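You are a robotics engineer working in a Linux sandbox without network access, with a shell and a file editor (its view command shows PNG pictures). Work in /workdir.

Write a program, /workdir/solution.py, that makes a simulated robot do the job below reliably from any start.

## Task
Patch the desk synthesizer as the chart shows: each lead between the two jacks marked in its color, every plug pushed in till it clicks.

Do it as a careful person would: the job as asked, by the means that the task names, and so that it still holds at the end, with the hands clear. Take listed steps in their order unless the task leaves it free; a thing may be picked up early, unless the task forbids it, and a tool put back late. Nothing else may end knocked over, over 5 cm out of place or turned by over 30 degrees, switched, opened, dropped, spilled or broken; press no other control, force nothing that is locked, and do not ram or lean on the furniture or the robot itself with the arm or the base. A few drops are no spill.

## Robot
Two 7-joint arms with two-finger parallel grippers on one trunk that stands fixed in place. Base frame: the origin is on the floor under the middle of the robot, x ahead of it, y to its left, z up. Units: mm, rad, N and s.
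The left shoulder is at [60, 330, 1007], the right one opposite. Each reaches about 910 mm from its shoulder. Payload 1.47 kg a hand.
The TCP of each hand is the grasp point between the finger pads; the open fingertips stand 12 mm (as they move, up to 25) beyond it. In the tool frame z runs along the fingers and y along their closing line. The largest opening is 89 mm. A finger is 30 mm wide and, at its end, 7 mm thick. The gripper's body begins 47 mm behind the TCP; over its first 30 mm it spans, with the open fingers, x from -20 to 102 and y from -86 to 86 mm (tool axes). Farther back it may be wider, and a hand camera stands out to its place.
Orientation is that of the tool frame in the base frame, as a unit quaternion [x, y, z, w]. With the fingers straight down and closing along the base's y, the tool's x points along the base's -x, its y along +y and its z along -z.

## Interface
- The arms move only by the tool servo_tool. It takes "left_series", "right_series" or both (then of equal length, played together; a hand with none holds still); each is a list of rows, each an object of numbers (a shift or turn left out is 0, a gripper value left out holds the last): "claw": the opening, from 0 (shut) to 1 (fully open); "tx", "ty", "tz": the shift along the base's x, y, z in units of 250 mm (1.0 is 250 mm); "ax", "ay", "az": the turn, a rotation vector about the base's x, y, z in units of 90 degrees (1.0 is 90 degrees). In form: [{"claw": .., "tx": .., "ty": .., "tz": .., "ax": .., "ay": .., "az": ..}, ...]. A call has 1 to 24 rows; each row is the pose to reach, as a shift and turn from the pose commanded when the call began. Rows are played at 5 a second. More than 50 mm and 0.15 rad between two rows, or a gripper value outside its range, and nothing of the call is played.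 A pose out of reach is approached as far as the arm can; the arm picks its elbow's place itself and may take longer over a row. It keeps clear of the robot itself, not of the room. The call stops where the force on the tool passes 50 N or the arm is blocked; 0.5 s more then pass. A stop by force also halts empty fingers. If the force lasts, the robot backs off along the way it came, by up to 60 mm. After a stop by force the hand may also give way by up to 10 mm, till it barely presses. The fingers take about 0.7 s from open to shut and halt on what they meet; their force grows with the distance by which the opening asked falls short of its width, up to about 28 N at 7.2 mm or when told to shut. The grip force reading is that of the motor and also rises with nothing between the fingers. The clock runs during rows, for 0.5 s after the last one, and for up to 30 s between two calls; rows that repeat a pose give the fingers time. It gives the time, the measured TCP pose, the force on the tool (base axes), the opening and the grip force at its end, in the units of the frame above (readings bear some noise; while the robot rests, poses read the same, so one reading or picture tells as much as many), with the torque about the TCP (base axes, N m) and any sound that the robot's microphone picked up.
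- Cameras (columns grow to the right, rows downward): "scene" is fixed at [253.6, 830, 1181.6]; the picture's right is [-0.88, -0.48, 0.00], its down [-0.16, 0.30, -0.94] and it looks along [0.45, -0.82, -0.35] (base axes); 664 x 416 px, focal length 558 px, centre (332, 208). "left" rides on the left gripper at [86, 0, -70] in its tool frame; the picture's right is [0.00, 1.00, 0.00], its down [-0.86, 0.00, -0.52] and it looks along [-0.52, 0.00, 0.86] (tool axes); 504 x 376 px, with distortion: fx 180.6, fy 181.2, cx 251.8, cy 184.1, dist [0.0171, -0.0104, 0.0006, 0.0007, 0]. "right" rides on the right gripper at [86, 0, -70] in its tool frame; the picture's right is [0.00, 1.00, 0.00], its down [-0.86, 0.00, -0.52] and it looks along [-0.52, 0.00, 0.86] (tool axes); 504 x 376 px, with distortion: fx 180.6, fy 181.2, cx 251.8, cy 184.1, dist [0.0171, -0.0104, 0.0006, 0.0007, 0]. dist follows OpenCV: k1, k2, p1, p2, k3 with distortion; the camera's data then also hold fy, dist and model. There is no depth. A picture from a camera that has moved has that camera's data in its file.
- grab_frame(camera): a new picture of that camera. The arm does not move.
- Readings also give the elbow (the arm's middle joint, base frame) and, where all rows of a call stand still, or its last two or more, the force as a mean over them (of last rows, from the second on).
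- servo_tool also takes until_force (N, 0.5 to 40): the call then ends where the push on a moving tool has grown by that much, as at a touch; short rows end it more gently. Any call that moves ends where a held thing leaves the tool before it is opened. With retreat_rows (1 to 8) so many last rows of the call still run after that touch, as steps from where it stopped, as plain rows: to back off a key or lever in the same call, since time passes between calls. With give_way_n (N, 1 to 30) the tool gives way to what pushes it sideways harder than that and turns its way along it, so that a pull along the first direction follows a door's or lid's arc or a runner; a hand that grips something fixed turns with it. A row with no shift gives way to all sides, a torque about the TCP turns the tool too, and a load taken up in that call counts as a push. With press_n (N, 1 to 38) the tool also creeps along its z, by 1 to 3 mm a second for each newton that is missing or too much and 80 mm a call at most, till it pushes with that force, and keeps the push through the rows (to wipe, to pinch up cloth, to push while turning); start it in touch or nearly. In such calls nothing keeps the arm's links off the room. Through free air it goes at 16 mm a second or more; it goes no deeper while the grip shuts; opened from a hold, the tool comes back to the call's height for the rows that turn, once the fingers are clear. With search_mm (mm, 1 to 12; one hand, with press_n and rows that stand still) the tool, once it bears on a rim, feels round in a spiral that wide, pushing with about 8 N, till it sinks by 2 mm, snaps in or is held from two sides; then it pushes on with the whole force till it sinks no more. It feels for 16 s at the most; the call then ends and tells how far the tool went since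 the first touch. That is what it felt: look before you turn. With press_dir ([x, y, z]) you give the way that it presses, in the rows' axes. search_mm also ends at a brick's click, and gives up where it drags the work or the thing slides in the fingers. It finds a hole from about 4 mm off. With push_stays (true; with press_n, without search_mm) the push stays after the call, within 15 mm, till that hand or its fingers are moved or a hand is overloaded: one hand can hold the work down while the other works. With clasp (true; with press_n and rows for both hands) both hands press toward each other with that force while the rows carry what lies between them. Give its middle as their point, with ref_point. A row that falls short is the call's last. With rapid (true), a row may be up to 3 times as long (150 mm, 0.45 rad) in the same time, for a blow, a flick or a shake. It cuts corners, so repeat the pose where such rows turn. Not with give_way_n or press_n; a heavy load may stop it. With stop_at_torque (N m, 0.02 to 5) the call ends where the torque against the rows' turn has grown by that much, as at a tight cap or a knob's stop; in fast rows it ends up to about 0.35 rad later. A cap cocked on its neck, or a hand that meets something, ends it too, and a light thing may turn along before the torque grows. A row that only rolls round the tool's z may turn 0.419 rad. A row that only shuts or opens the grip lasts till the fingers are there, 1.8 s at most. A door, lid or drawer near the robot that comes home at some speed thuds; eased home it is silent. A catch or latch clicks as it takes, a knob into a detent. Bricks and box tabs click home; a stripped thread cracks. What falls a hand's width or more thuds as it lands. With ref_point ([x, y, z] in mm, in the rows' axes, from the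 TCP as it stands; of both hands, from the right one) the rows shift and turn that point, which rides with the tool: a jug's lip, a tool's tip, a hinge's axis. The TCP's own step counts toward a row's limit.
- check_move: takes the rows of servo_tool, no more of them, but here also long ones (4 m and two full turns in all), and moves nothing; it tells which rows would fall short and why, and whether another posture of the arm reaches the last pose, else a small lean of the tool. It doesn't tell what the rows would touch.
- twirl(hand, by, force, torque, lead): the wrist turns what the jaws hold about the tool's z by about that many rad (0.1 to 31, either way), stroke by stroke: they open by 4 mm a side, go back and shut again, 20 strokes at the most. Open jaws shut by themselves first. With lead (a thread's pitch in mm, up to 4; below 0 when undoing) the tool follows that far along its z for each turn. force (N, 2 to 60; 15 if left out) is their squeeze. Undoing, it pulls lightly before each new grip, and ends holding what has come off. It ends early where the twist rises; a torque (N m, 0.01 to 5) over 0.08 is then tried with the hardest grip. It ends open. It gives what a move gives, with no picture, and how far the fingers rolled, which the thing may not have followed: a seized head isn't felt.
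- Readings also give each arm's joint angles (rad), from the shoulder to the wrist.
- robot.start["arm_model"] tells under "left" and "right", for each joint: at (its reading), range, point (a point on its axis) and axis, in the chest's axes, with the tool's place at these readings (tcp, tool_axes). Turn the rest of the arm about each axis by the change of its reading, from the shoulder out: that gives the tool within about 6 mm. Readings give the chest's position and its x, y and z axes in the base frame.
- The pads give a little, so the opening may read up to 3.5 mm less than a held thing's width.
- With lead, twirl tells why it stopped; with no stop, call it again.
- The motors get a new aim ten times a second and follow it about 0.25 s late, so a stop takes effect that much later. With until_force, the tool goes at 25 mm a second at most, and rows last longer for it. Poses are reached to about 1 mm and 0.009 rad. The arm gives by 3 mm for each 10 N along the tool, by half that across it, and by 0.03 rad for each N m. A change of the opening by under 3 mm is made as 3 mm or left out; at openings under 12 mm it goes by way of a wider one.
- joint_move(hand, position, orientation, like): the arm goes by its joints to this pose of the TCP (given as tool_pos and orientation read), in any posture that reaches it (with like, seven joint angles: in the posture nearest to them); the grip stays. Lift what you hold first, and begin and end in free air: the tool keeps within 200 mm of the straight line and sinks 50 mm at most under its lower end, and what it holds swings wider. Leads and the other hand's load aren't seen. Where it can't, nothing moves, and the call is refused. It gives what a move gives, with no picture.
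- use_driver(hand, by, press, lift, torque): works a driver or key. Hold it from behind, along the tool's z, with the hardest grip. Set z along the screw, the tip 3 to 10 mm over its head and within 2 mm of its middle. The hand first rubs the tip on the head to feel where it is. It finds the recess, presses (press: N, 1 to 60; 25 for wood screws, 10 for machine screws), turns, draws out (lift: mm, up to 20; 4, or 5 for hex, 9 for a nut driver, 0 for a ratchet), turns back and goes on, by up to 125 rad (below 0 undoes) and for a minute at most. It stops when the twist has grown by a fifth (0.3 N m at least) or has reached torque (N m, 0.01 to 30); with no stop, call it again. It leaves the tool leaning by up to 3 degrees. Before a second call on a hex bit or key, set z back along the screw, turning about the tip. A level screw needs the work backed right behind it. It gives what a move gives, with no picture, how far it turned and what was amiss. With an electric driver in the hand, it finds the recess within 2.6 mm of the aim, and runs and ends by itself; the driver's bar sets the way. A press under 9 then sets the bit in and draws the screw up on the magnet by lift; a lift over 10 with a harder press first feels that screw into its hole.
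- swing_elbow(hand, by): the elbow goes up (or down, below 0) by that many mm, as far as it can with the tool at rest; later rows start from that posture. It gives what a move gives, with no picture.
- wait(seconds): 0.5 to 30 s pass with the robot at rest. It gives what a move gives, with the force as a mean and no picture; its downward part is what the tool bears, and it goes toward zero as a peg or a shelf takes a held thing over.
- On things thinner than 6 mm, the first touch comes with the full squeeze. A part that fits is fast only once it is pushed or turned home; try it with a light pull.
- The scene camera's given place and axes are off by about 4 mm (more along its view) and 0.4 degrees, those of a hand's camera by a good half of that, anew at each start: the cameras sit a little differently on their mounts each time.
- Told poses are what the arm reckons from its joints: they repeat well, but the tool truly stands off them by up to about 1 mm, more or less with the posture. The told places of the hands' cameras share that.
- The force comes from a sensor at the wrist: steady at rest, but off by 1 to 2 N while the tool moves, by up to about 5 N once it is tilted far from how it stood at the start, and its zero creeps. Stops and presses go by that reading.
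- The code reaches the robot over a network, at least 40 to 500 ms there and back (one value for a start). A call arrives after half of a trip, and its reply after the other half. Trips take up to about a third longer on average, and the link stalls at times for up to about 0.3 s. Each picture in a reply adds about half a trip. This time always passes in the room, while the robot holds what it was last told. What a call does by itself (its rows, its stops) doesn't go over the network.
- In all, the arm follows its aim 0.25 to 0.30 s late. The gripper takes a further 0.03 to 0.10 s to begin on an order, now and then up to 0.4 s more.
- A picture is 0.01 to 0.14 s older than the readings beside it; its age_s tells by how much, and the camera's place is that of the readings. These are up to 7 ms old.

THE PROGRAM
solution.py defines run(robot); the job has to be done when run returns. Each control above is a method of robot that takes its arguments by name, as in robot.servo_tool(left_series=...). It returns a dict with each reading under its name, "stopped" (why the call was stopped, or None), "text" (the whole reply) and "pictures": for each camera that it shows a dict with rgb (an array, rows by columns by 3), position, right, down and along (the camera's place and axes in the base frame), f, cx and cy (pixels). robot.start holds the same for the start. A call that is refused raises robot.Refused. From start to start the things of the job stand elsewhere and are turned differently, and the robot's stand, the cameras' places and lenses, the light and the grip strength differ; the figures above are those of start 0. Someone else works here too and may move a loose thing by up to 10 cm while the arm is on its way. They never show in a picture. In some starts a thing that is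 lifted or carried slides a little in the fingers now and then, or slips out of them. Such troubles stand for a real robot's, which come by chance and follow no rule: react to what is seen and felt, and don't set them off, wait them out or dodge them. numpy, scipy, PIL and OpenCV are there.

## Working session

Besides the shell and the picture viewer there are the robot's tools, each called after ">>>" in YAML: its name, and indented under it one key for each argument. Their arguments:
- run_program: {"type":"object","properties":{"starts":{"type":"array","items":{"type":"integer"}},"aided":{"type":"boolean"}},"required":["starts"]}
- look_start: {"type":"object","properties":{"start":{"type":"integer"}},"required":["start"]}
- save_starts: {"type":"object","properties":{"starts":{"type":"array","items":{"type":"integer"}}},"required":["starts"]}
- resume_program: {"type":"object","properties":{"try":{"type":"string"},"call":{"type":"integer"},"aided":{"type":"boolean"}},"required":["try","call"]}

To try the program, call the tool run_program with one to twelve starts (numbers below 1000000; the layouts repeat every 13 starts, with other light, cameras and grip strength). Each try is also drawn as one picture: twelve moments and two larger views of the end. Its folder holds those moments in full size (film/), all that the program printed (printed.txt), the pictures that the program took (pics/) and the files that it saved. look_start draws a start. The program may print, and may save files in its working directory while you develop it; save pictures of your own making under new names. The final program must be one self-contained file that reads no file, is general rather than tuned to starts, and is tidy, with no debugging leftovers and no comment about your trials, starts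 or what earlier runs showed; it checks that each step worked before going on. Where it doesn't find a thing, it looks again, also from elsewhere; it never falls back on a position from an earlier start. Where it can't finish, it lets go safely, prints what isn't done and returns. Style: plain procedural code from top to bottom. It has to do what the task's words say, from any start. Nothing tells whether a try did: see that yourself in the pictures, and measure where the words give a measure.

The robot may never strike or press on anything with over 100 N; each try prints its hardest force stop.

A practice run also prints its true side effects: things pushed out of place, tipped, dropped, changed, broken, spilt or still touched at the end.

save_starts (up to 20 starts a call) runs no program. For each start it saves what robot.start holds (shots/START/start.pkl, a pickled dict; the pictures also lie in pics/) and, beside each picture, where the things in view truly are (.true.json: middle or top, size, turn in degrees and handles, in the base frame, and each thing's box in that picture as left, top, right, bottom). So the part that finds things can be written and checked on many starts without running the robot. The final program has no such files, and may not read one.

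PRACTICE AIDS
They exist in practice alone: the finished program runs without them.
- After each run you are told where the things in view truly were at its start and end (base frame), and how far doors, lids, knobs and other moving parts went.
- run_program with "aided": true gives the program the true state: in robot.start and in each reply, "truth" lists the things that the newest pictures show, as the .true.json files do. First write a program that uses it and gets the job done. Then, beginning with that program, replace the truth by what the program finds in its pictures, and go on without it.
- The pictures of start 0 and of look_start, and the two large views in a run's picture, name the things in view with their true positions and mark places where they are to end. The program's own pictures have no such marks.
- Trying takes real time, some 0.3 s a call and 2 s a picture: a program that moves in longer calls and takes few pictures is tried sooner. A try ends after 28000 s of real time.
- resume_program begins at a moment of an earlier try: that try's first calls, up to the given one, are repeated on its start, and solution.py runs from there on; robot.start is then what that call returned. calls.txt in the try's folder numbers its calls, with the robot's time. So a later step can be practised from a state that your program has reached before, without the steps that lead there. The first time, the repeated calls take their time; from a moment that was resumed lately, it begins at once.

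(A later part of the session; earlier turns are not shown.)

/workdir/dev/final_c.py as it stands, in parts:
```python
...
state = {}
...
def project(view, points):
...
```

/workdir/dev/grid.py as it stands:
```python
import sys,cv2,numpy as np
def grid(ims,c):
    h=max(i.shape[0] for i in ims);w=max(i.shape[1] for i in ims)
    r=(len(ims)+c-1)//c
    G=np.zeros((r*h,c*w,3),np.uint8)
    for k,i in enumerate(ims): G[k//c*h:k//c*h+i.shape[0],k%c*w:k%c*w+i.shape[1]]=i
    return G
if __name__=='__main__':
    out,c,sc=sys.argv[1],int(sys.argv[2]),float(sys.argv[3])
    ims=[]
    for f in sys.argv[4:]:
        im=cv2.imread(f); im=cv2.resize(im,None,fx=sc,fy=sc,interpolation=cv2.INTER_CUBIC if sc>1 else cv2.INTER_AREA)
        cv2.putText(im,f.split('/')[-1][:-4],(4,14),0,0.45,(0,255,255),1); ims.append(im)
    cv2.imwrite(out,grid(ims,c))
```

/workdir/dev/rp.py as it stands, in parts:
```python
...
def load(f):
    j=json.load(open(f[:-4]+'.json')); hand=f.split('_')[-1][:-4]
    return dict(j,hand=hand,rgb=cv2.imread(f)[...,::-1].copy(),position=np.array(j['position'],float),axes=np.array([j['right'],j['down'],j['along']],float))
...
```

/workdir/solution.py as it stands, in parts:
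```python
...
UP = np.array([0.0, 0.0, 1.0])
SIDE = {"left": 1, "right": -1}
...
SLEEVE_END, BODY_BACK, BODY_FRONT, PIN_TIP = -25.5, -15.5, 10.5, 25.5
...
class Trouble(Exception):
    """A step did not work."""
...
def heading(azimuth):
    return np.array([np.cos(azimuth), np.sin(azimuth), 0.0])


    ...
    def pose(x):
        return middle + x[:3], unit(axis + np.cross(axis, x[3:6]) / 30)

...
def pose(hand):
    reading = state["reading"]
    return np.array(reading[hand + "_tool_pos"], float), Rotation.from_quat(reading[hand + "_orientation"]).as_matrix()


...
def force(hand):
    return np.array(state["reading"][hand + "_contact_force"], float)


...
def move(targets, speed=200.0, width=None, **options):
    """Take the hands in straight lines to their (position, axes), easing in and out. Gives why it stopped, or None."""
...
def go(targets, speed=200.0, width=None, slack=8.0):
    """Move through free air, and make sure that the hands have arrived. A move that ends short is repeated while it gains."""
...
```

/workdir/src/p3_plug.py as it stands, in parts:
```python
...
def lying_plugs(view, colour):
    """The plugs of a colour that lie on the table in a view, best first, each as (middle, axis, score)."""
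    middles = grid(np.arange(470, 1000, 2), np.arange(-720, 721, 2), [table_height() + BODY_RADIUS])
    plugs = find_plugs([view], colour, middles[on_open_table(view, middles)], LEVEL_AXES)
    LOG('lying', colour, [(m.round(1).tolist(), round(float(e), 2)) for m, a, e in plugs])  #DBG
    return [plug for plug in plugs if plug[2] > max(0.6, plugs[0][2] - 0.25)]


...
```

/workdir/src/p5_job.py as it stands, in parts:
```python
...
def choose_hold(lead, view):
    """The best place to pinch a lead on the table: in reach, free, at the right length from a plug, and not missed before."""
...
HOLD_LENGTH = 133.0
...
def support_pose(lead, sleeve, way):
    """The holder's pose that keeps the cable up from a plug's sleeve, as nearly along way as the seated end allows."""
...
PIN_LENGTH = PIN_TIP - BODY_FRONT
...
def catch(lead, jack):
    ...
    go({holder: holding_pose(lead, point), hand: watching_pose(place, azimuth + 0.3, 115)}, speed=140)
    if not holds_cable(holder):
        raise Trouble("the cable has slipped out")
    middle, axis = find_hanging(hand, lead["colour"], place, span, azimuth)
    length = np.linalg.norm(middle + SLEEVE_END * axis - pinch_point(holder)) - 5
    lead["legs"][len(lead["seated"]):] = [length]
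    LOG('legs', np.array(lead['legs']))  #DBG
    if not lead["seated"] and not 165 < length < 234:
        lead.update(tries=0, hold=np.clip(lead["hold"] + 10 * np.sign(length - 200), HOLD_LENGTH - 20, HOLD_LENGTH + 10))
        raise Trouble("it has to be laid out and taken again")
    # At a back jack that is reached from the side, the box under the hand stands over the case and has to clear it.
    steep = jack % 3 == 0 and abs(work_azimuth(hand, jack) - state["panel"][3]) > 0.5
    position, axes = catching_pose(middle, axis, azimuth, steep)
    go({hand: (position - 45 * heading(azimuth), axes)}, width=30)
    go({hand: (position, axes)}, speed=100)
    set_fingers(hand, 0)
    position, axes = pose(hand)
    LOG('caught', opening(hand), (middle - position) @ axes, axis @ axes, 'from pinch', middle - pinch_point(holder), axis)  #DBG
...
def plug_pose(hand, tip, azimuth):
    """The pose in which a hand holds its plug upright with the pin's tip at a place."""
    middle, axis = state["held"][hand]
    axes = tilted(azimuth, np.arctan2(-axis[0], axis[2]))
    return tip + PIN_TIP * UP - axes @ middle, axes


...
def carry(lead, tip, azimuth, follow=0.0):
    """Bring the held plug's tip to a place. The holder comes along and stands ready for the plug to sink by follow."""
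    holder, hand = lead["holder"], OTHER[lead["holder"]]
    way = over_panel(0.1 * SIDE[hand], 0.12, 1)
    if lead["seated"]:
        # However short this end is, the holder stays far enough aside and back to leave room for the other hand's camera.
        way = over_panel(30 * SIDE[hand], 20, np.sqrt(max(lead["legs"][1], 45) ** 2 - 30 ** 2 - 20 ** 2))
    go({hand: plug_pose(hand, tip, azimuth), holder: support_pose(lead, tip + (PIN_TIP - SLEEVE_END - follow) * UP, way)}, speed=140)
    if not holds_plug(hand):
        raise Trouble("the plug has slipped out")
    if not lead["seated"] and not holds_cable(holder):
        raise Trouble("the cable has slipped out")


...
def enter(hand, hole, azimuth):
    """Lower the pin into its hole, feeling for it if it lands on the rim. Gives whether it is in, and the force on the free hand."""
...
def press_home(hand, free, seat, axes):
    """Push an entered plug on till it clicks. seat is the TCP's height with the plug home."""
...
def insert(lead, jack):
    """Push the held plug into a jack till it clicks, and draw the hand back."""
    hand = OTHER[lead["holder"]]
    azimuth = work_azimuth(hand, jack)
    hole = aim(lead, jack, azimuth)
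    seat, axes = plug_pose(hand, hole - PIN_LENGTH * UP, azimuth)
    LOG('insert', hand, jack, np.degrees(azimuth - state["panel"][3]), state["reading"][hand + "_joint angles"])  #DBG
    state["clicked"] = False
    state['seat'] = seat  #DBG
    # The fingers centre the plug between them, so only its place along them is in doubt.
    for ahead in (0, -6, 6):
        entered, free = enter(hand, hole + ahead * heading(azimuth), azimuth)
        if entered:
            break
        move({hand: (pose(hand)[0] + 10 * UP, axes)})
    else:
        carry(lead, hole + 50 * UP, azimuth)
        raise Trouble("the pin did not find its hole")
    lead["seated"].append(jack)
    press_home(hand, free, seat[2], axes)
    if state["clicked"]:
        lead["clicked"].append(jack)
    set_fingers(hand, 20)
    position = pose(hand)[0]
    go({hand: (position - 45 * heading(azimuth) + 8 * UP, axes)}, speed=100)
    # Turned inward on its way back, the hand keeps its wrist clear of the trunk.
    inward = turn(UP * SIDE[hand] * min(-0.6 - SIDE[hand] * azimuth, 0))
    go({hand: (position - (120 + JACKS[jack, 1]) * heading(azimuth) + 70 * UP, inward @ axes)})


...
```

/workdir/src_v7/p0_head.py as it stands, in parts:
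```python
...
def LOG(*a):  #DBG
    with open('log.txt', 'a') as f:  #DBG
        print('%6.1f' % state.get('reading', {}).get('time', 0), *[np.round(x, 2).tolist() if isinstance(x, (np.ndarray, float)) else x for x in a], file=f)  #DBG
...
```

View /workdir/v/b.png

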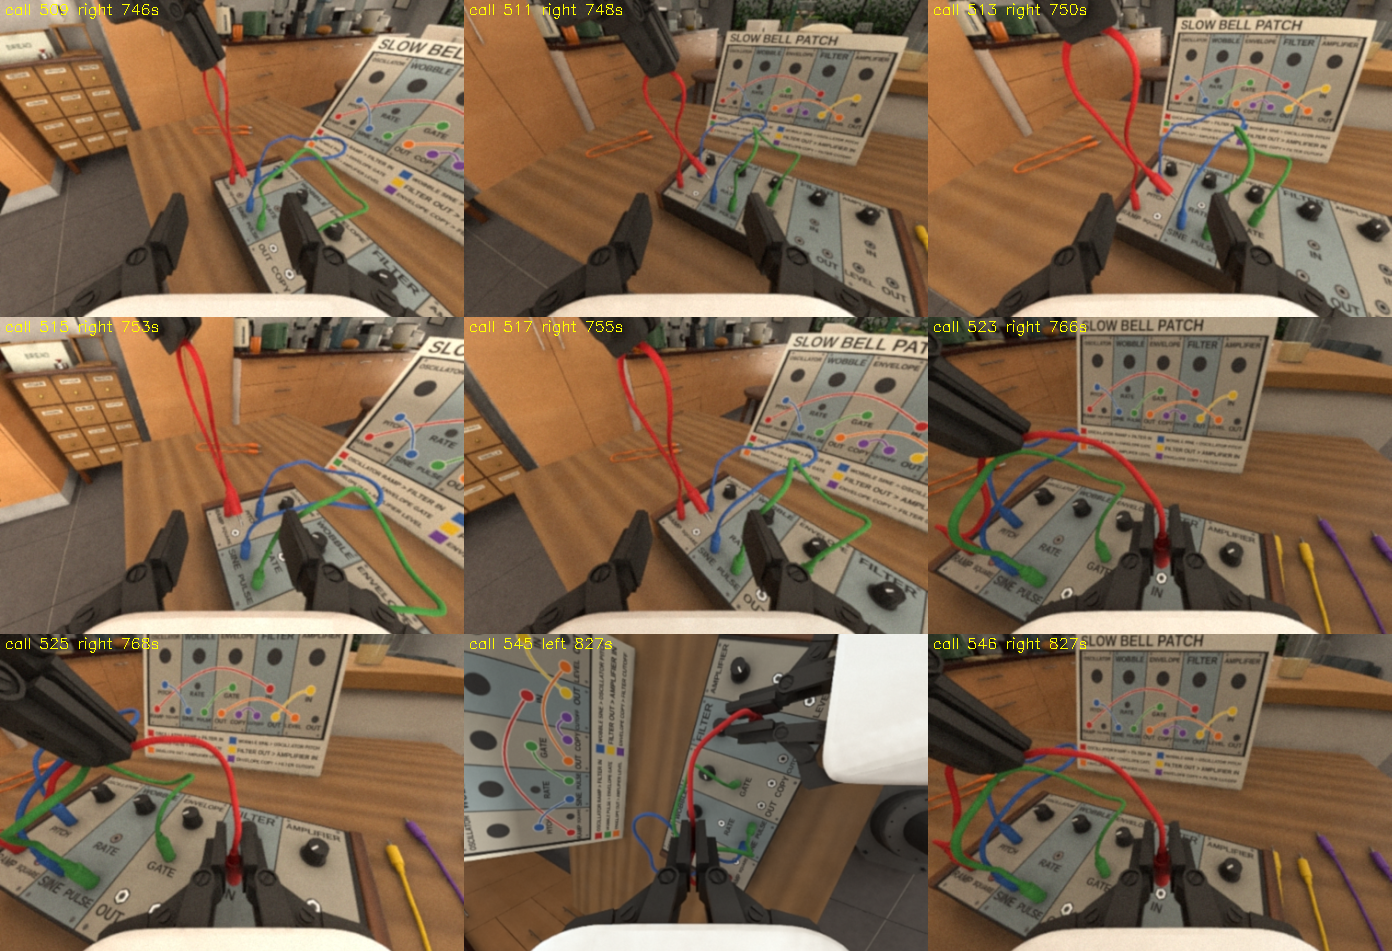

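View /workdir/v/a.png

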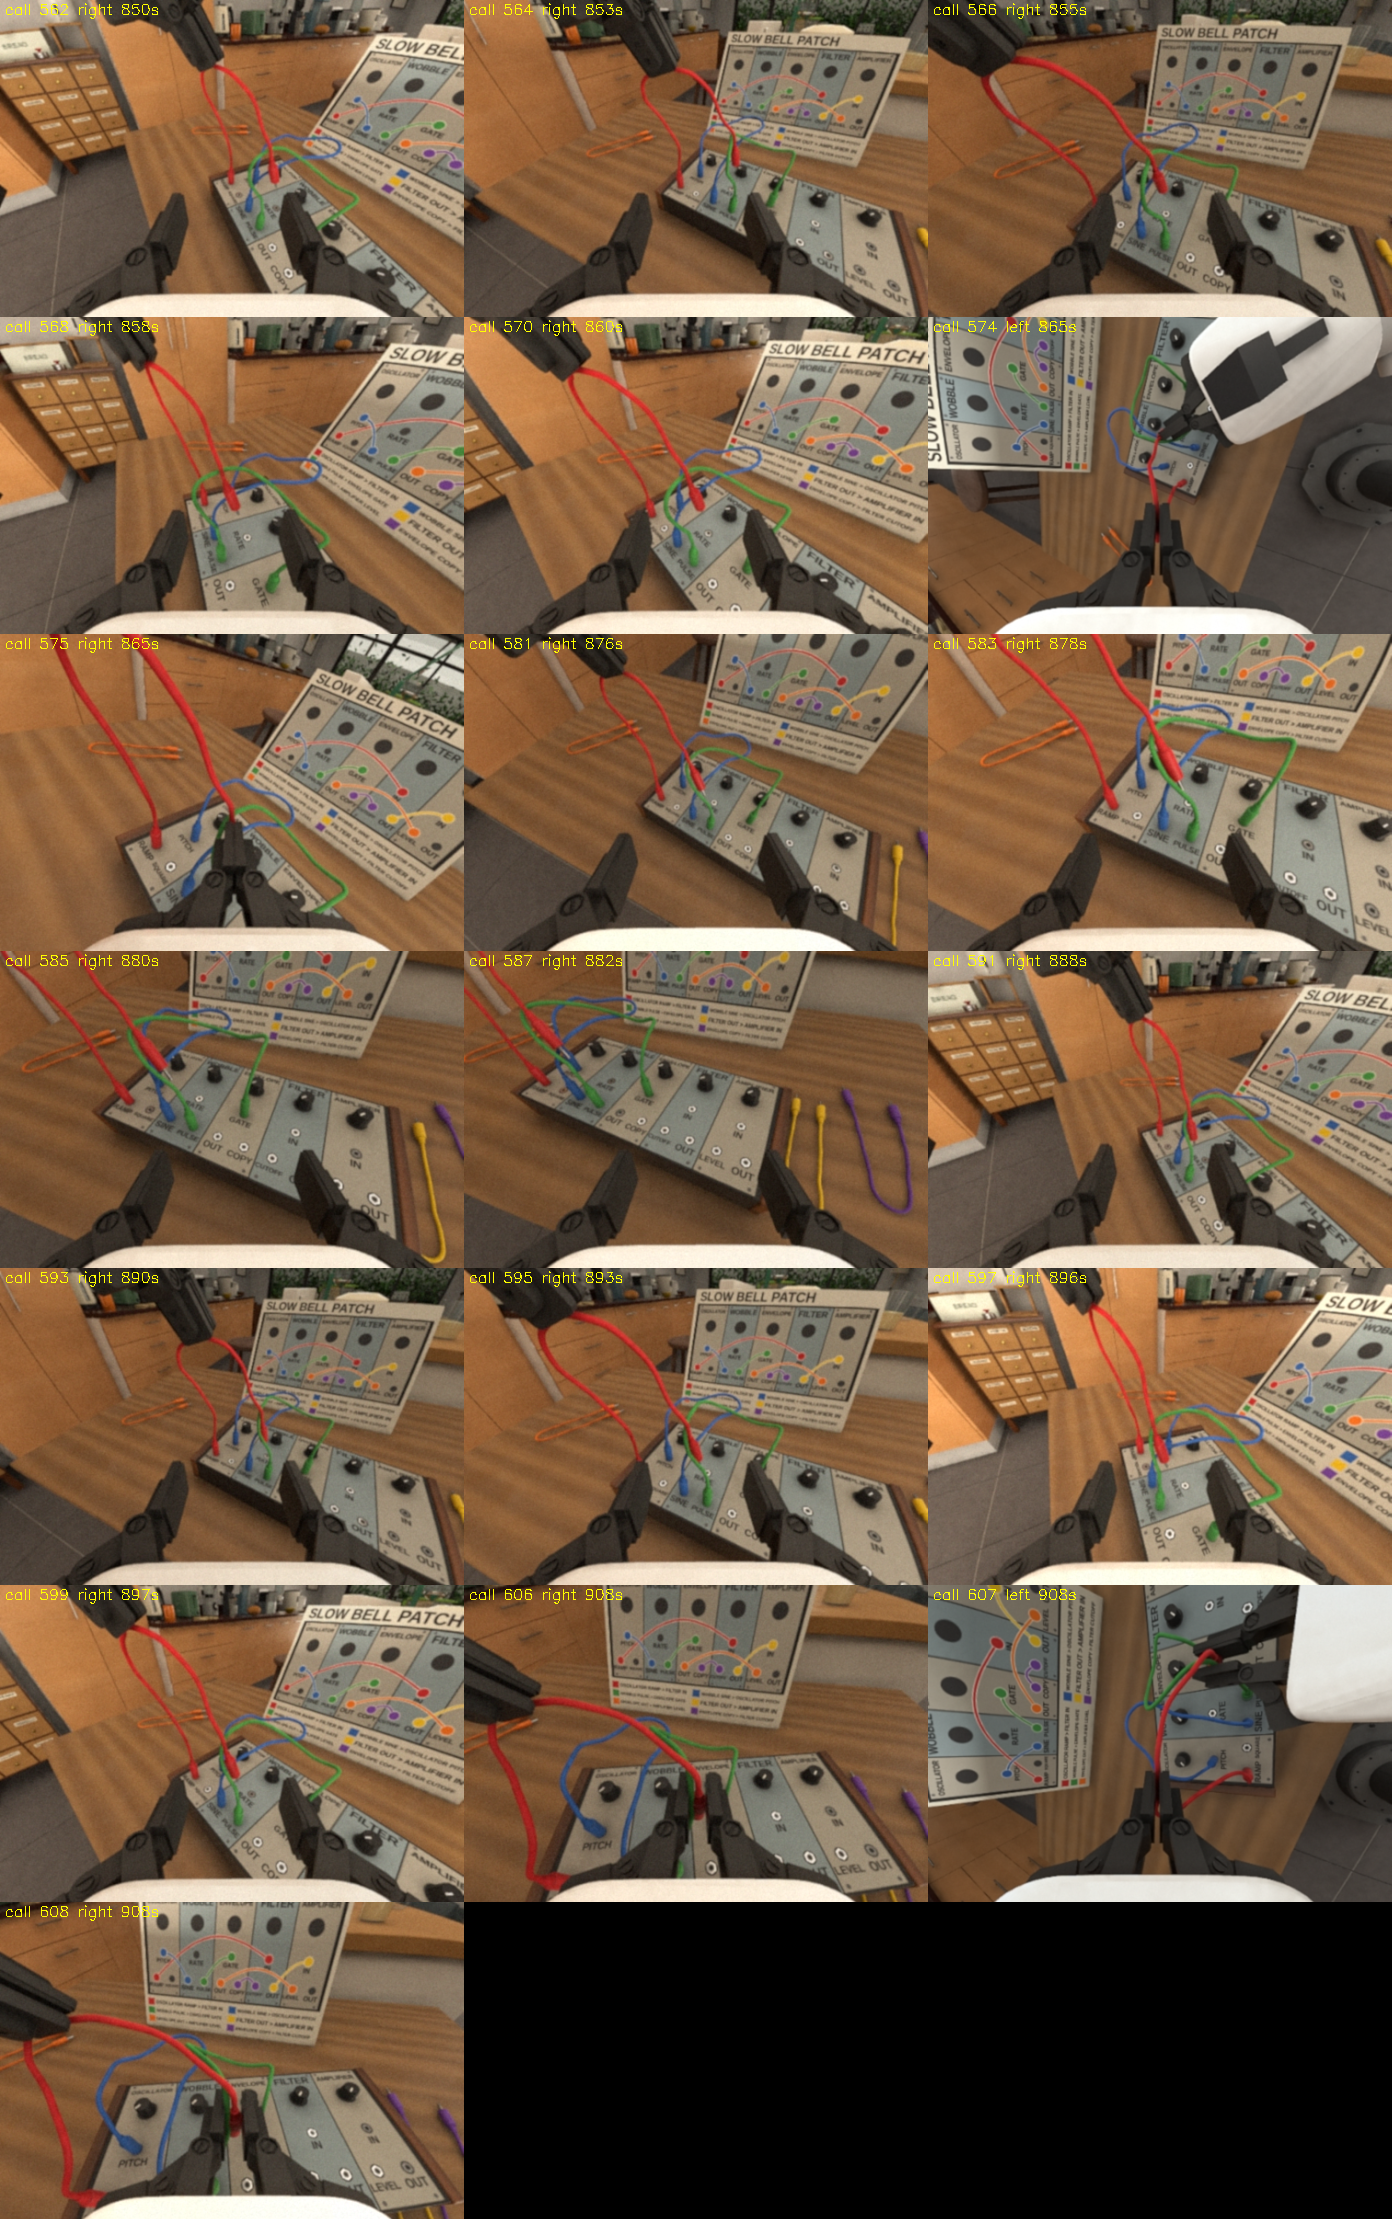

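```bash
cd /workdir && grep -h 'hold left red\|lying red\|legs\|TROUBLE' runs/052_start203/log.txt | sed -n 7,32p | cut -c1-170; echo; grep -h 'hold left red\|legs\|TROUBLE' runs/052_start216/log.txt | cut -c1-170 | sed -n 1,22p; cat > dev/holdpic.py <<'E'
import sys,glob,pickle,cv2,numpy as np
sys.path.insert(0,'/workdir/dev'); import final_c as S
from grid import grid
d=sys.argv[1]; col=sys.argv[2]; ims=[]
fs=sorted(glob.glob(d+'/*.pkl'))
for i,f in enumerate(fs):
    if 'near_'+col in f and 'table' in fs[i-1]:
        v=pickle.load(open(fs[i-1],'rb')); S.state.update(v['st']); lead=v['st']['lead']
        h=S.choose_hold(dict(lead,missed=[]),v); c=S.project(v,h['spot']); K=5
        im=cv2.resize(v['rgb'][...,::-1],None,fx=K,fy=K,interpolation=cv2.INTER_CUBIC)
        cv2.circle(im,tuple(((c+.5)*K).astype(int)),6,(255,255,0),1)
        for m,a,s in S.lying_plugs(v,col): cv2.circle(im,tuple(((S.project(v,m)+.5)*K).astype(int)),6,(0,255,255),1)
        ims.append(cv2.getRectSubPix(im,(560,520),tuple(map(float,(c-[0,15])*K))))
        n=pickle.load(open(fs[i+2],'rb')); ims.append(cv2.resize(n['rgb'][:330,75:430,::-1],(560,520)))
cv2.imwrite('/workdir/v/a.png',grid(ims[0::2]+ims[1::2],len(ims)//2))
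E
python dev/holdpic.py runs/052_start203 red
```

```text
 456.2 lying red [([850.0, 112.0, 746.0], 1.0), ([826.0, 144.0, 746.0], 1.0)]
 456.2 hold left red 0.59 130.17 101.62 24.0 1 False [732.0, 184.0, 741.98] [0.42, -0.91, 0.0]
 456.2 lying red [([844.0, 106.0, 746.0], 0.9), ([826.0, 92.0, 746.0], 0.61)]
 463.0 lying red [([848.0, 112.0, 746.0], 1.0), ([824.0, 144.0, 746.0], 1.0)]
 463.0 hold left red 0.56 128.76 101.62 24.0 1 False [732.0, 184.0, 741.98] [0.42, -0.91, 0.0]
 505.8 legs [150.26]
 505.8 TROUBLE red it has to be laid out and taken again 2.9 70.1
 549.8 lying red [([848.0, 112.0, 746.0], 1.0), ([824.0, 144.0, 746.0], 1.0)]
 549.8 hold left red 0.71 124.2 98.17 24.0 1 False [734.0, 180.0, 741.97] [0.5, -0.87, 0.0]
 549.8 lying red [([844.0, 106.0, 746.0], 0.9), ([826.0, 92.0, 746.0], 0.61)]
 553.3 lying red [([682.0, 276.0, 746.0], 0.95), ([688.0, 254.0, 746.0], 0.91)]
 553.3 hold left red 0.94 122.75 173.33 4.0 1 False [578.0, 268.0, 741.97] [0.77, -0.64, 0.0]
 592.9 legs [163.06]
 592.9 TROUBLE red it has to be laid out and taken again 3.2 70.1
 637.5 lying red [([682.0, 276.0, 746.0], 0.95), ([688.0, 254.0, 746.0], 0.91)]
 637.5 hold left red 0.96 112.55 166.18 4.0 1 False [586.0, 262.0, 742.0] [0.71, -0.71, 0.0]
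 637.5 lying red [([844.0, 106.0, 746.0], 0.9), ([826.0, 92.0, 746.0], 0.61)]
 645.1 lying red [([682.0, 284.0, 746.0], 1.0), ([642.0, 234.0, 746.0], 0.92)]
 645.1 hold left red 0.45 112.99 234.62 4.0 1 False [596.0, 332.0, 742.0] [0.77, -0.64, 0.0]
 685.4 legs [168.22]
 717.5 TROUBLE red a hand could not get to its place 3.2 20.8
 754.6 legs [168.22, 108.73]
 826.7 TROUBLE red the pin did not find its hole 3.2 11.5
 859.6 legs [168.22, 116.91]
 864.9 TROUBLE red the fingers missed the plug 2.9 0.0
 897.3 legs [168.22, 117.17]

 115.6 TROUBLE green the fingers missed the cable 16.0 88.9
 154.3 TROUBLE green it has to be laid out and taken again 3.5 88.9
 251.5 legs [213.96]
 298.6 legs [213.96, 68.52]
 411.7 legs [208.51]
 458.0 legs [208.51, 82.03]
 502.9 hold left red 0.63 128.77 100.88 24.0 1 False [734.0, 182.0, 741.96] [0.42, -0.91, 0.0]
 509.1 hold left red 0.55 127.64 100.88 24.0 1 False [734.0, 182.0, 741.96] [0.42, -0.91, 0.0]
 555.3 legs [150.36]
 555.3 TROUBLE red it has to be laid out and taken again 2.3 69.8
 604.1 hold left red 0.76 123.18 97.47 24.0 1 False [736.0, 178.0, 741.94] [0.5, -0.87, 0.0]
 613.1 hold left red 0.98 122.97 165.01 4.0 1 False [576.0, 258.0, 741.94] [0.71, -0.71, 0.0]
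 656.2 legs [167.05]
 706.3 legs [167.05, 87.26]
 811.1 legs [201.21]
 858.6 legs [201.21, 89.25]
 965.0 legs [204.98]
1011.5 legs [204.98, 82.56]
1112.8 legs [206.16]
1156.9 legs [206.16, 94.23]
```

View /workdir/v/a.png

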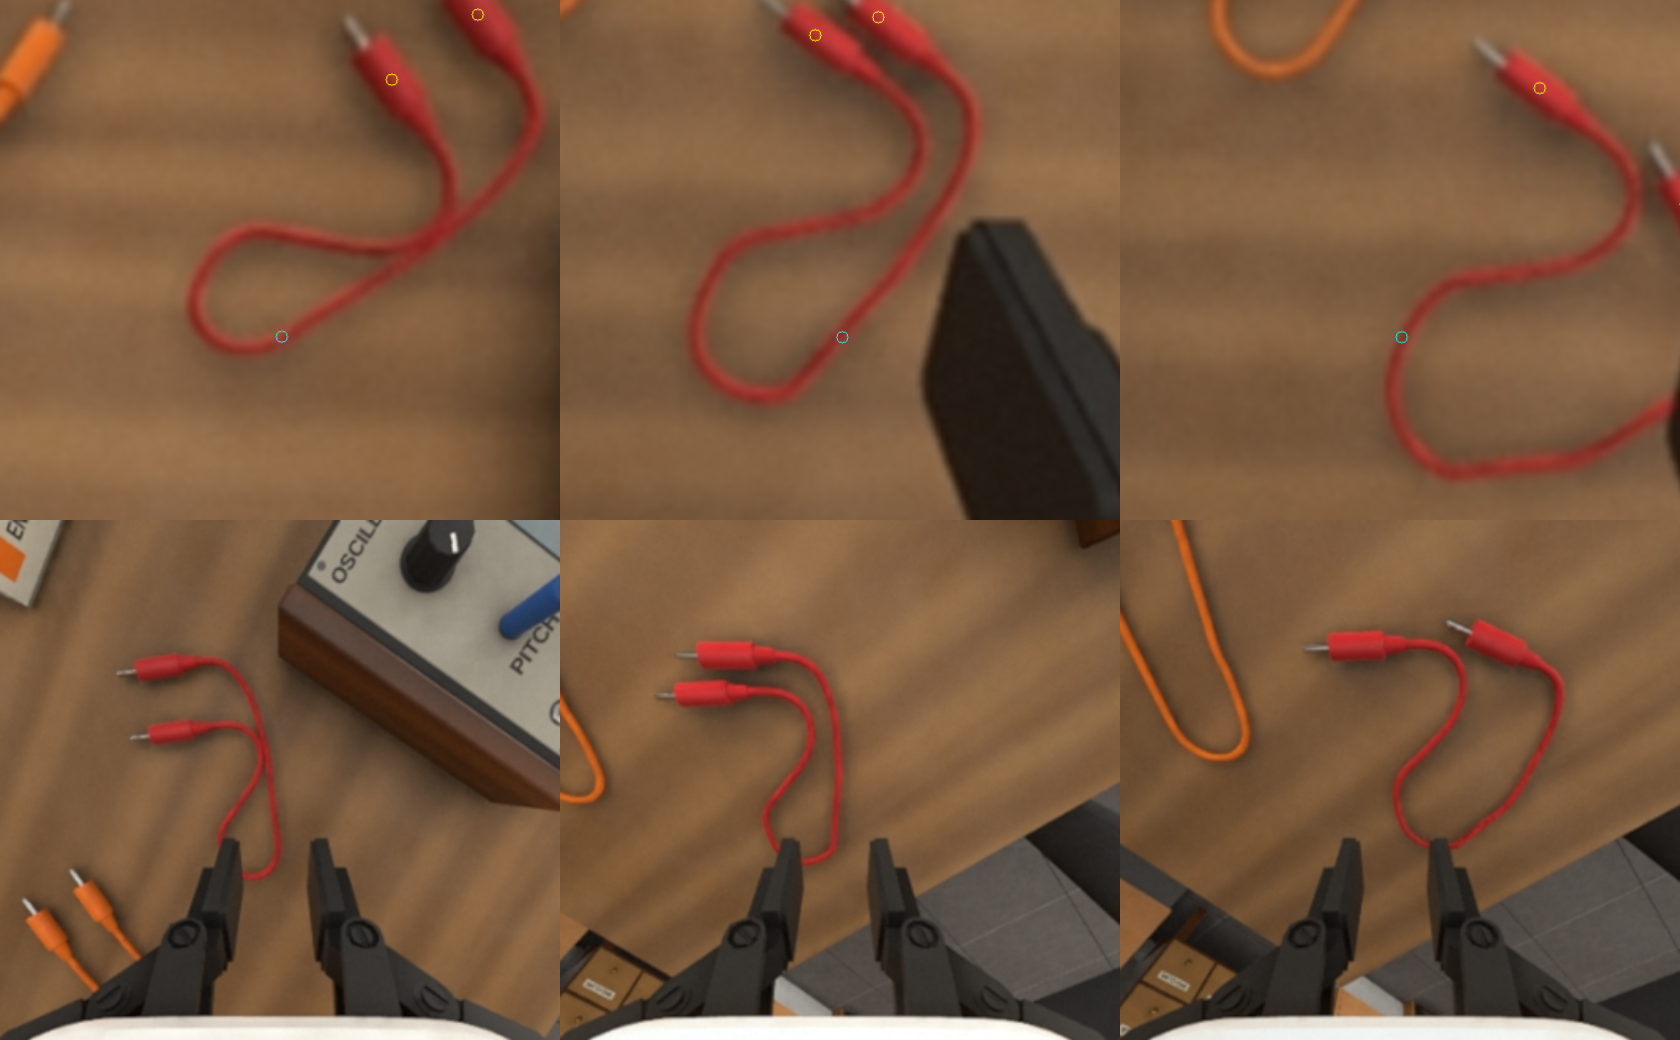

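```bash
cd /workdir && cat runs/0[2-5]*/log.txt | grep '  ! ' | sed 's/^ *[0-9.]* *//; s/row [0-9]*/row N/; s/(left\|(right/(X/' | cut -c1-110 | sort | uniq -c | sort -rn | head -12
python - <<'E'
def sub(f,a,b):
    s=open(f).read(); assert s.count(a)==1,(f,a,s.count(a)); open(f,'w').write(s.replace(a,b))
f='src/p5_job.py'
sub(f,'''        lead.update(tries=0, hold=np.clip(lead["hold"] + 10 * np.sign(length - 200), HOLD_LENGTH - 20, HOLD_LENGTH + 10))
''','''        # A lead with set bends hangs short, and is better pinched nearer to its plug.
        lead.update(tries=0, hold=np.clip(lead["hold"] + 0.6 * (length - 200), HOLD_LENGTH - 35, HOLD_LENGTH + 10))
''')
sub(f,'''    go({hand: plug_pose(hand, tip, azimuth), holder: support_pose(lead, tip + (PIN_TIP - SLEEVE_END - follow) * UP, way)}, speed=140)
''','''    targets = {hand: plug_pose(hand, tip, azimuth), holder: support_pose(lead, tip + (PIN_TIP - SLEEVE_END - follow) * UP, way)}
    f0 = {h: force(h) for h in SIDE}  #DBG
    # Among the other leads, a cable that has caught would drag the synthesizer along.
    if lead["seated"] and "force" in str(move(targets, speed=140, until_force=8)):
        raise Trouble("the lead has caught on something")
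    if lead["seated"]: LOG('carried', force(hand) - f0[hand], force(holder) - f0[holder])  #DBG
    go(targets, speed=140)
''')
sub(f,'''    seat, axes = plug_pose(hand, hole - PIN_LENGTH * UP, azimuth)
''','''    rim, axes = plug_pose(hand, hole, azimuth)
''')
sub(f,'''    state["clicked"] = False
    state['seat'] = seat  #DBG
''','''    state["clicked"], longer = False, 0.0
    state['seat'] = rim - PIN_LENGTH * UP  #DBG
''')
sub(f,'''        entered, free = enter(hand, hole + ahead * heading(azimuth), azimuth)
        if entered:
            break
''','''        entered, free = enter(hand, hole + ahead * heading(azimuth) + longer * UP, azimuth)
        if entered:
            break
        # The height at which the pin bears on the panel tells whether it stands farther out of the fingers than was thought.
        longer = np.clip(pose(hand)[0][2] - rim[2], 0, 5)
''')
sub(f,"press_home(hand, free, seat[2], axes)","press_home(hand, free, rim[2] + longer - PIN_LENGTH, axes)")
E
python dev/strip.py; cp solution.py dev/final_d.py; sh dev/build.sh
```

```text
    734 ! servo_tool None snap
    332 ! servo_tool stopped in row N (X hand): the force on the tool changed by as much as was asked; the c None
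    312 ! servo_tool stopped in row N (X hand): the force on the tool changed by as much as was asked; the  None
    112 ! servo_tool stopped in row N (X hand): the force on the tool changed by as much as was asked; the commanded p
     55 ! servo_tool stopped in row N (X hand): it sank and bears again, or is held from two sides; the com None
     50 ! servo_tool stopped in row N (X hand): it sank and bears again, or is held from two sides; the co None
     14 ! servo_tool stopped in row N (X hand): it sank and bears again, or is held from two sides; the commanded pose
     11 ! servo_tool None thud
      6 ! servo_tool stopped in row N (X hand): the force on the tool passed its limit at 50 N (the readin None
      6 ! servo_tool None thud, thud
      3 ! servo_tool stopped in row N (X hand): the arm was blocked; the commanded pose is now the measured  None
      3 ! servo_tool stopped in row N (X hand): it sank and bears again, or is held from two sides; the com snap
1176 lines; longest 139
```

>>> run_program:
  starts: [203,229,242,255,228,223]

```text
start 203: the program ran to its end; ended at 943 s after 640 calls; force stops 0; side effects: sy red lead a is still touched; sy red lead is still touched; picture: runs/053_start203/film.png
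truly, at the start (base frame, mm): red patch lead middle [768.0, 152.0, 743.0]; red plug middle [827.0, 146.0, 746.0], turned -56.0 degrees; red plug middle [849.0, 112.0, 746.0], turned -56.0 degrees; blue patch lead middle [737.0, -472.0, 744.0]; blue plug middle [840.0, -512.0, 746.0], turned -123.0 degrees; blue plug middle [804.0, -553.0, 746.0], turned -125.0 degrees; green patch lead middle [630.0, 118.0, 743.0]; green plug middle [721.0, 174.0, 746.0], turned -69.0 degrees; green plug middle [735.0, 137.0, 746.0], turned -69.0 degrees; yellow patch lead middle [644.0, -336.0, 743.0]; yellow plug middle [746.0, -369.0, 746.0], turned -97.0 degrees; orange patch lead middle [756.0, 347.0, 743.0]; orange plug middle [855.0, 306.0, 746.0], turned -124.0 degrees; orange plug middle [833.0, 272.0, 746.0], turned -124.0 degrees; purple patch lead middle [706.0, -440.0, 743.0]; purple plug middle [811.0, -421.0, 746.0], turned -91.0 degrees
truly, at the end (base frame, mm): red patch lead middle [621.0, 35.0, 1011.0]; red plug middle [627.0, 15.0, 1052.0], turned -89.0 degrees; red plug middle [605.0, 20.0, 869.0], turned -89.0 degrees; blue patch lead middle [702.0, -10.0, 882.0]; blue plug middle [683.0, 34.0, 808.0], turned 106.0 degrees; green patch lead middle [673.0, -69.0, 888.0]; green plug middle [627.0, -44.0, 808.0], turned -125.0 degrees; green plug middle [664.0, -100.0, 808.0], turned -80.0 degrees; yellow patch lead middle [644.0, -336.0, 743.0]; yellow plug middle [751.0, -330.0, 746.0], turned -97.0 degrees; yellow plug middle [746.0, -369.0, 746.0], turned -97.0 degrees; orange patch lead middle [756.0, 347.0, 743.0]; orange plug middle [855.0, 306.0, 746.0], turned -124.0 degrees; orange plug middle [833.0, 272.0, 746.0], turned -124.0 degrees; purple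 patch lead middle [692.0, -449.0, 743.0]; purple plug middle [805.0, -419.0, 746.0], turned -85.0 degrees
green lead: it has to be laid out and taken again
red lead: it has to be laid out and taken again
red lead: it has to be laid out and taken again
red lead: the fingers missed the cable
red lead: the fingers missed the cable
red lead: the fingers missed the cable
red lead: the fingers missed the cable
red lead: it has to be laid out and taken again
red lead: it has to be laid out and taken again
red lead: it has to be laid out and taken again
Stopped: it has to be laid out and taken again.
Not done: red lead (0 of 2 plugs in), orange lead (0 of 2 plugs in), yellow lead (0 of 2 plugs in), purple lead (0 of 2 plugs in)

start 229: the program ran to its end; ended at 1126 s after 635 calls; force stops 0; side effects: none; picture: runs/053_start229/film.png
truly, at the start (base frame, mm): red patch lead middle [768.0, 152.0, 743.0]; red plug middle [827.0, 146.0, 746.0], turned -56.0 degrees; red plug middle [849.0, 112.0, 746.0], turned -56.0 degrees; blue patch lead middle [737.0, -472.0, 744.0]; blue plug middle [840.0, -512.0, 746.0], turned -123.0 degrees; blue plug middle [804.0, -553.0, 746.0], turned -125.0 degrees; green patch lead middle [630.0, 118.0, 743.0]; green plug middle [721.0, 174.0, 746.0], turned -69.0 degrees; green plug middle [735.0, 137.0, 746.0], turned -69.0 degrees; yellow patch lead middle [644.0, -336.0, 743.0]; yellow plug middle [751.0, -330.0, 746.0], turned -97.0 degrees; yellow plug middle [746.0, -369.0, 746.0], turned -97.0 degrees; orange patch lead middle [756.0, 347.0, 743.0]; orange plug middle [855.0, 306.0, 746.0], turned -124.0 degrees; orange plug middle [833.0, 272.0, 746.0], turned -124.0 degrees; purple patch lead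 middle [706.0, -440.0, 743.0]
truly, at the end (base frame, mm): red patch lead middle [566.0, 278.0, 745.0]; red plug middle [614.0, 251.0, 746.0], turned -57.0 degrees; red plug middle [661.0, 304.0, 746.0], turned -30.0 degrees; blue patch lead middle [703.0, -10.0, 881.0]; blue plug middle [632.0, -10.0, 808.0], turned 107.0 degrees; blue plug middle [683.0, 34.0, 808.0], turned 100.0 degrees; green patch lead middle [674.0, -71.0, 886.0]; green plug middle [627.0, -44.0, 808.0], turned -124.0 degrees; green plug middle [664.0, -100.0, 808.0], turned -80.0 degrees; yellow patch lead middle [644.0, -336.0, 743.0]; yellow plug middle [751.0, -330.0, 746.0], turned -97.0 degrees; yellow plug middle [746.0, -369.0, 746.0], turned -97.0 degrees; orange patch lead middle [756.0, 347.0, 743.0]; orange plug middle [855.0, 306.0, 746.0], turned -124.0 degrees; purple patch lead middle [692.0, -446.0, 743.0]; purple plug middle [805.0, -419.0, 746.0], turned -86.0 degrees
truly, parts that move: filter knob turns from 0 (shut) to 270 (open) degrees: 0 at the start, 0 to 0 on the way, 0 at the end; wobble knob turns from 0 (shut) to 270 (open) degrees: 0 at the start, 0 to 0 on the way, 0 at the end; amplifier knob turns from 0 (shut) to 270 (open) degrees: 0 at the start, 0 to 0 on the way, 0 at the end; oscillator knob turns from 0 (shut) to 270 (open) degrees: 0 at the start, 0 to 0 on the way, 0 at the end
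green lead: the fingers missed the cable
green lead: it has to be laid out and taken again
red lead: it has to be laid out and taken again
red lead: it has to be laid out and taken again
red lead: it has to be laid out and taken again
red lead: it has to be laid out and taken again
red lead: the fingers missed the cable
red lead: the fingers missed the cable
red lead: the fingers missed the cable
red lead: the fingers missed the cable
Stopped: the fingers missed the cable.
Not done: red lead (0 of 2 plugs in), orange lead (0 of 2 plugs in), yellow lead (0 of 2 plugs in), purple lead (0 of 2 plugs in)

start 242: the program ran to its end; ended at 1175 s after 791 calls; force stops 0; side effects: none; picture: runs/053_start242/film.png
truly, at the start (base frame, mm): red patch lead middle [768.0, 152.0, 743.0]; red plug middle [827.0, 146.0, 746.0], turned -56.0 degrees; red plug middle [849.0, 112.0, 746.0], turned -56.0 degrees; blue patch lead middle [737.0, -472.0, 744.0]; blue plug middle [840.0, -512.0, 746.0], turned -123.0 degrees; blue plug middle [804.0, -553.0, 746.0], turned -125.0 degrees; green patch lead middle [630.0, 118.0, 743.0]; green plug middle [721.0, 174.0, 746.0], turned -69.0 degrees; green plug middle [735.0, 137.0, 746.0], turned -69.0 degrees; yellow patch lead middle [644.0, -336.0, 743.0]; yellow plug middle [751.0, -330.0, 746.0], turned -97.0 degrees; yellow plug middle [746.0, -369.0, 746.0], turned -97.0 degrees; orange patch lead middle [756.0, 347.0, 743.0]; orange plug middle [855.0, 306.0, 746.0], turned -124.0 degrees; orange plug middle [833.0, 272.0, 746.0], turned -124.0 degrees; purple patch lead middle [706.0, -440.0, 743.0]
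truly, at the end (base frame, mm): red patch lead middle [667.0, -49.0, 879.0]; red plug middle [642.0, 57.0, 808.0], turned -126.0 degrees; red plug middle [654.0, -168.0, 808.0], turned -119.0 degrees; blue patch lead middle [704.0, -11.0, 879.0]; blue plug middle [632.0, -10.0, 809.0], turned 104.0 degrees; blue plug middle [683.0, 34.0, 808.0], turned 111.0 degrees; green patch lead middle [666.0, -77.0, 862.0]; green plug middle [627.0, -44.0, 808.0], turned -116.0 degrees; green plug middle [664.0, -100.0, 808.0], turned -77.0 degrees; yellow patch lead middle [666.0, -208.0, 894.0]; yellow plug middle [645.0, -235.0, 808.0], turned 114.0 degrees; yellow plug middle [608.0, -178.0, 808.0], turned 116.0 degrees; orange patch lead middle [644.0, -150.0, 897.0]; orange plug middle [623.0, -77.0, 808.0], turned -125.0 degrees; orange plug middle [604.0, -212.0, 808.0], turned -124.0 degrees; purple patch lead middle [647.0, -158.0, 890.0]
green lead: it has to be laid out and taken again
red lead: it has to be laid out and taken again
All leads are patched as the chart shows.

start 255: the program ran to its end; ended at 1209 s after 823 calls; force stops 0; side effects: none; picture: runs/053_start255/film.png
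truly, at the start (base frame, mm): red patch lead middle [768.0, 152.0, 743.0]; red plug middle [827.0, 146.0, 746.0], turned -56.0 degrees; red plug middle [849.0, 112.0, 746.0], turned -56.0 degrees; blue patch lead middle [737.0, -472.0, 744.0]; blue plug middle [840.0, -512.0, 746.0], turned -123.0 degrees; blue plug middle [804.0, -553.0, 746.0], turned -125.0 degrees; green patch lead middle [630.0, 118.0, 743.0]; green plug middle [721.0, 174.0, 746.0], turned -69.0 degrees; green plug middle [735.0, 137.0, 746.0], turned -69.0 degrees; yellow patch lead middle [644.0, -336.0, 743.0]; yellow plug middle [746.0, -369.0, 746.0], turned -97.0 degrees; orange patch lead middle [756.0, 347.0, 743.0]; orange plug middle [855.0, 306.0, 746.0], turned -124.0 degrees; orange plug middle [833.0, 272.0, 746.0], turned -124.0 degrees; purple patch lead middle [706.0, -440.0, 743.0]; purple plug middle [811.0, -421.0, 746.0], turned -91.0 degrees
truly, at the end (base frame, mm): red patch lead middle [669.0, -60.0, 875.0]; red plug middle [654.0, -168.0, 808.0], turned -107.0 degrees; red plug middle [642.0, 57.0, 808.0], turned 76.0 degrees; blue patch lead middle [704.0, -10.0, 879.0]; blue plug middle [632.0, -10.0, 809.0], turned 103.0 degrees; blue plug middle [683.0, 34.0, 808.0], turned 109.0 degrees; green patch lead middle [673.0, -71.0, 876.0]; green plug middle [627.0, -44.0, 808.0], turned -111.0 degrees; green plug middle [664.0, -100.0, 808.0], turned -85.0 degrees; yellow patch lead middle [655.0, -218.0, 899.0]; yellow plug middle [645.0, -235.0, 808.0], turned 119.0 degrees; yellow plug middle [608.0, -178.0, 808.0], turned 116.0 degrees; orange patch lead middle [639.0, -148.0, 900.0]; orange plug middle [623.0, -77.0, 808.0], turned -125.0 degrees; orange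 plug middle [604.0, -212.0, 808.0], turned -148.0 degrees; purple patch lead middle [661.0, -148.0, 884.0]
green lead: it has to be laid out and taken again
green lead: a hand could not get to its place
red lead: it has to be laid out and taken again
All leads are patched as the chart shows.

start 228: the program ran to its end; ended at 1214 s after 839 calls; force stops 0; side effects: none; picture: runs/053_start228/film.png
truly, at the start (base frame, mm): red patch lead middle [744.0, 294.0, 744.0]; red plug middle [826.0, 362.0, 746.0], turned -61.0 degrees; red plug middle [844.0, 328.0, 746.0], turned -62.0 degrees; blue patch lead middle [587.0, -467.0, 743.0]; blue plug middle [687.0, -428.0, 746.0], turned -79.0 degrees; blue plug middle [694.0, -468.0, 746.0], turned -79.0 degrees; green patch lead middle [744.0, 263.0, 745.0]; green plug middle [849.0, 247.0, 746.0], turned -109.0 degrees; green plug middle [835.0, 208.0, 746.0], turned -112.0 degrees; yellow patch lead middle [619.0, -238.0, 743.0]; yellow plug middle [725.0, -234.0, 746.0], turned -98.0 degrees; yellow plug middle [720.0, -273.0, 746.0], turned -98.0 degrees; orange patch lead middle [639.0, 320.0, 743.0]; orange plug middle [709.0, 401.0, 746.0], turned -52.0 degrees; orange plug middle [734.0, 369.0, 746.0], turned -52.0 degrees; purple patch lead middle [661.0, -329.0, 743.0]
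truly, at the end (base frame, mm): red patch lead middle [689.0, 48.0, 878.0]; red plug middle [689.0, -64.0, 808.0], turned 161.0 degrees; red plug middle [637.0, 155.0, 808.0], turned 65.0 degrees; blue patch lead middle [708.0, 99.0, 876.0]; blue plug middle [682.0, 140.0, 808.0], turned -76.0 degrees; blue plug middle [639.0, 88.0, 808.0], turned -63.0 degrees; green patch lead middle [714.0, 47.0, 872.0]; green plug middle [686.0, 4.0, 808.0], turned 87.0 degrees; green plug middle [641.0, 54.0, 808.0], turned 68.0 degrees; yellow patch lead middle [699.0, -112.0, 899.0]; yellow plug middle [691.0, -132.0, 808.0], turned 130.0 degrees; yellow plug middle [645.0, -82.0, 808.0], turned 103.0 degrees; orange patch lead middle [675.0, -50.0, 897.0]; orange plug middle [642.0, 20.0, 808.0], turned -119.0 degrees; orange plug middle [647.0, -116.0, 809.0], turned -105.0 degrees; purple patch lead middle [686.0, -37.0, 893.0]
red lead: no hanging plug is to be seen
red lead: no hanging plug is to be seen
red lead: no hanging plug is to be seen
All leads are patched as the chart shows.

start 223: the program ran to its end; ended at 1045 s after 719 calls; force stops 0; side effects: none; picture: runs/053_start223/film.png
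truly, at the start (base frame, mm): red patch lead middle [617.0, 180.0, 744.0]; red plug middle [705.0, 243.0, 746.0], turned -63.0 degrees; red plug middle [720.0, 201.0, 746.0], turned -67.0 degrees; blue patch lead middle [739.0, -426.0, 743.0]; blue plug middle [846.0, -426.0, 746.0], turned -101.0 degrees; blue plug middle [839.0, -466.0, 746.0], turned -101.0 degrees; green patch lead middle [659.0, 189.0, 744.0]; green plug middle [760.0, 149.0, 746.0], turned -121.0 degrees; green plug middle [736.0, 119.0, 746.0], turned -123.0 degrees; yellow patch lead middle [644.0, -345.0, 743.0]; yellow plug middle [754.0, -335.0, 746.0], turned -94.0 degrees; yellow plug middle [743.0, -375.0, 746.0], turned -95.0 degrees; orange patch lead middle [503.0, 379.0, 742.0]; orange plug middle [607.0, 355.0, 746.0], turned -114.0 degrees; orange plug middle [591.0, 318.0, 746.0], turned -114.0 degrees; purple patch lead middle [558.0, -411.0, 743.0]
truly, at the end (base frame, mm): red patch lead middle [688.0, -67.0, 877.0]; red plug middle [640.0, 42.0, 808.0], turned -127.0 degrees; red plug middle [677.0, -180.0, 808.0], turned -119.0 degrees; blue patch lead middle [710.0, -16.0, 877.0]; blue plug middle [638.0, -26.0, 808.0], turned 137.0 degrees; blue plug middle [683.0, 24.0, 808.0], turned 97.0 degrees; green patch lead middle [710.0, -68.0, 870.0]; green plug middle [679.0, -112.0, 808.0], turned 78.0 degrees; green plug middle [637.0, -60.0, 808.0], turned 61.0 degrees; yellow patch lead middle [678.0, -230.0, 902.0]; yellow plug middle [675.0, -248.0, 808.0], turned 109.0 degrees; yellow plug middle [633.0, -196.0, 808.0], turned 115.0 degrees; orange patch lead middle [669.0, -168.0, 894.0]; orange plug middle [632.0, -230.0, 808.0], turned 80.0 degrees; orange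 plug middle [636.0, -94.0, 809.0], turned 43.0 degrees; purple patch lead middle [679.0, -154.0, 886.0]
green lead: it has to be laid out and taken again
All leads are patched as the chart shows.
```

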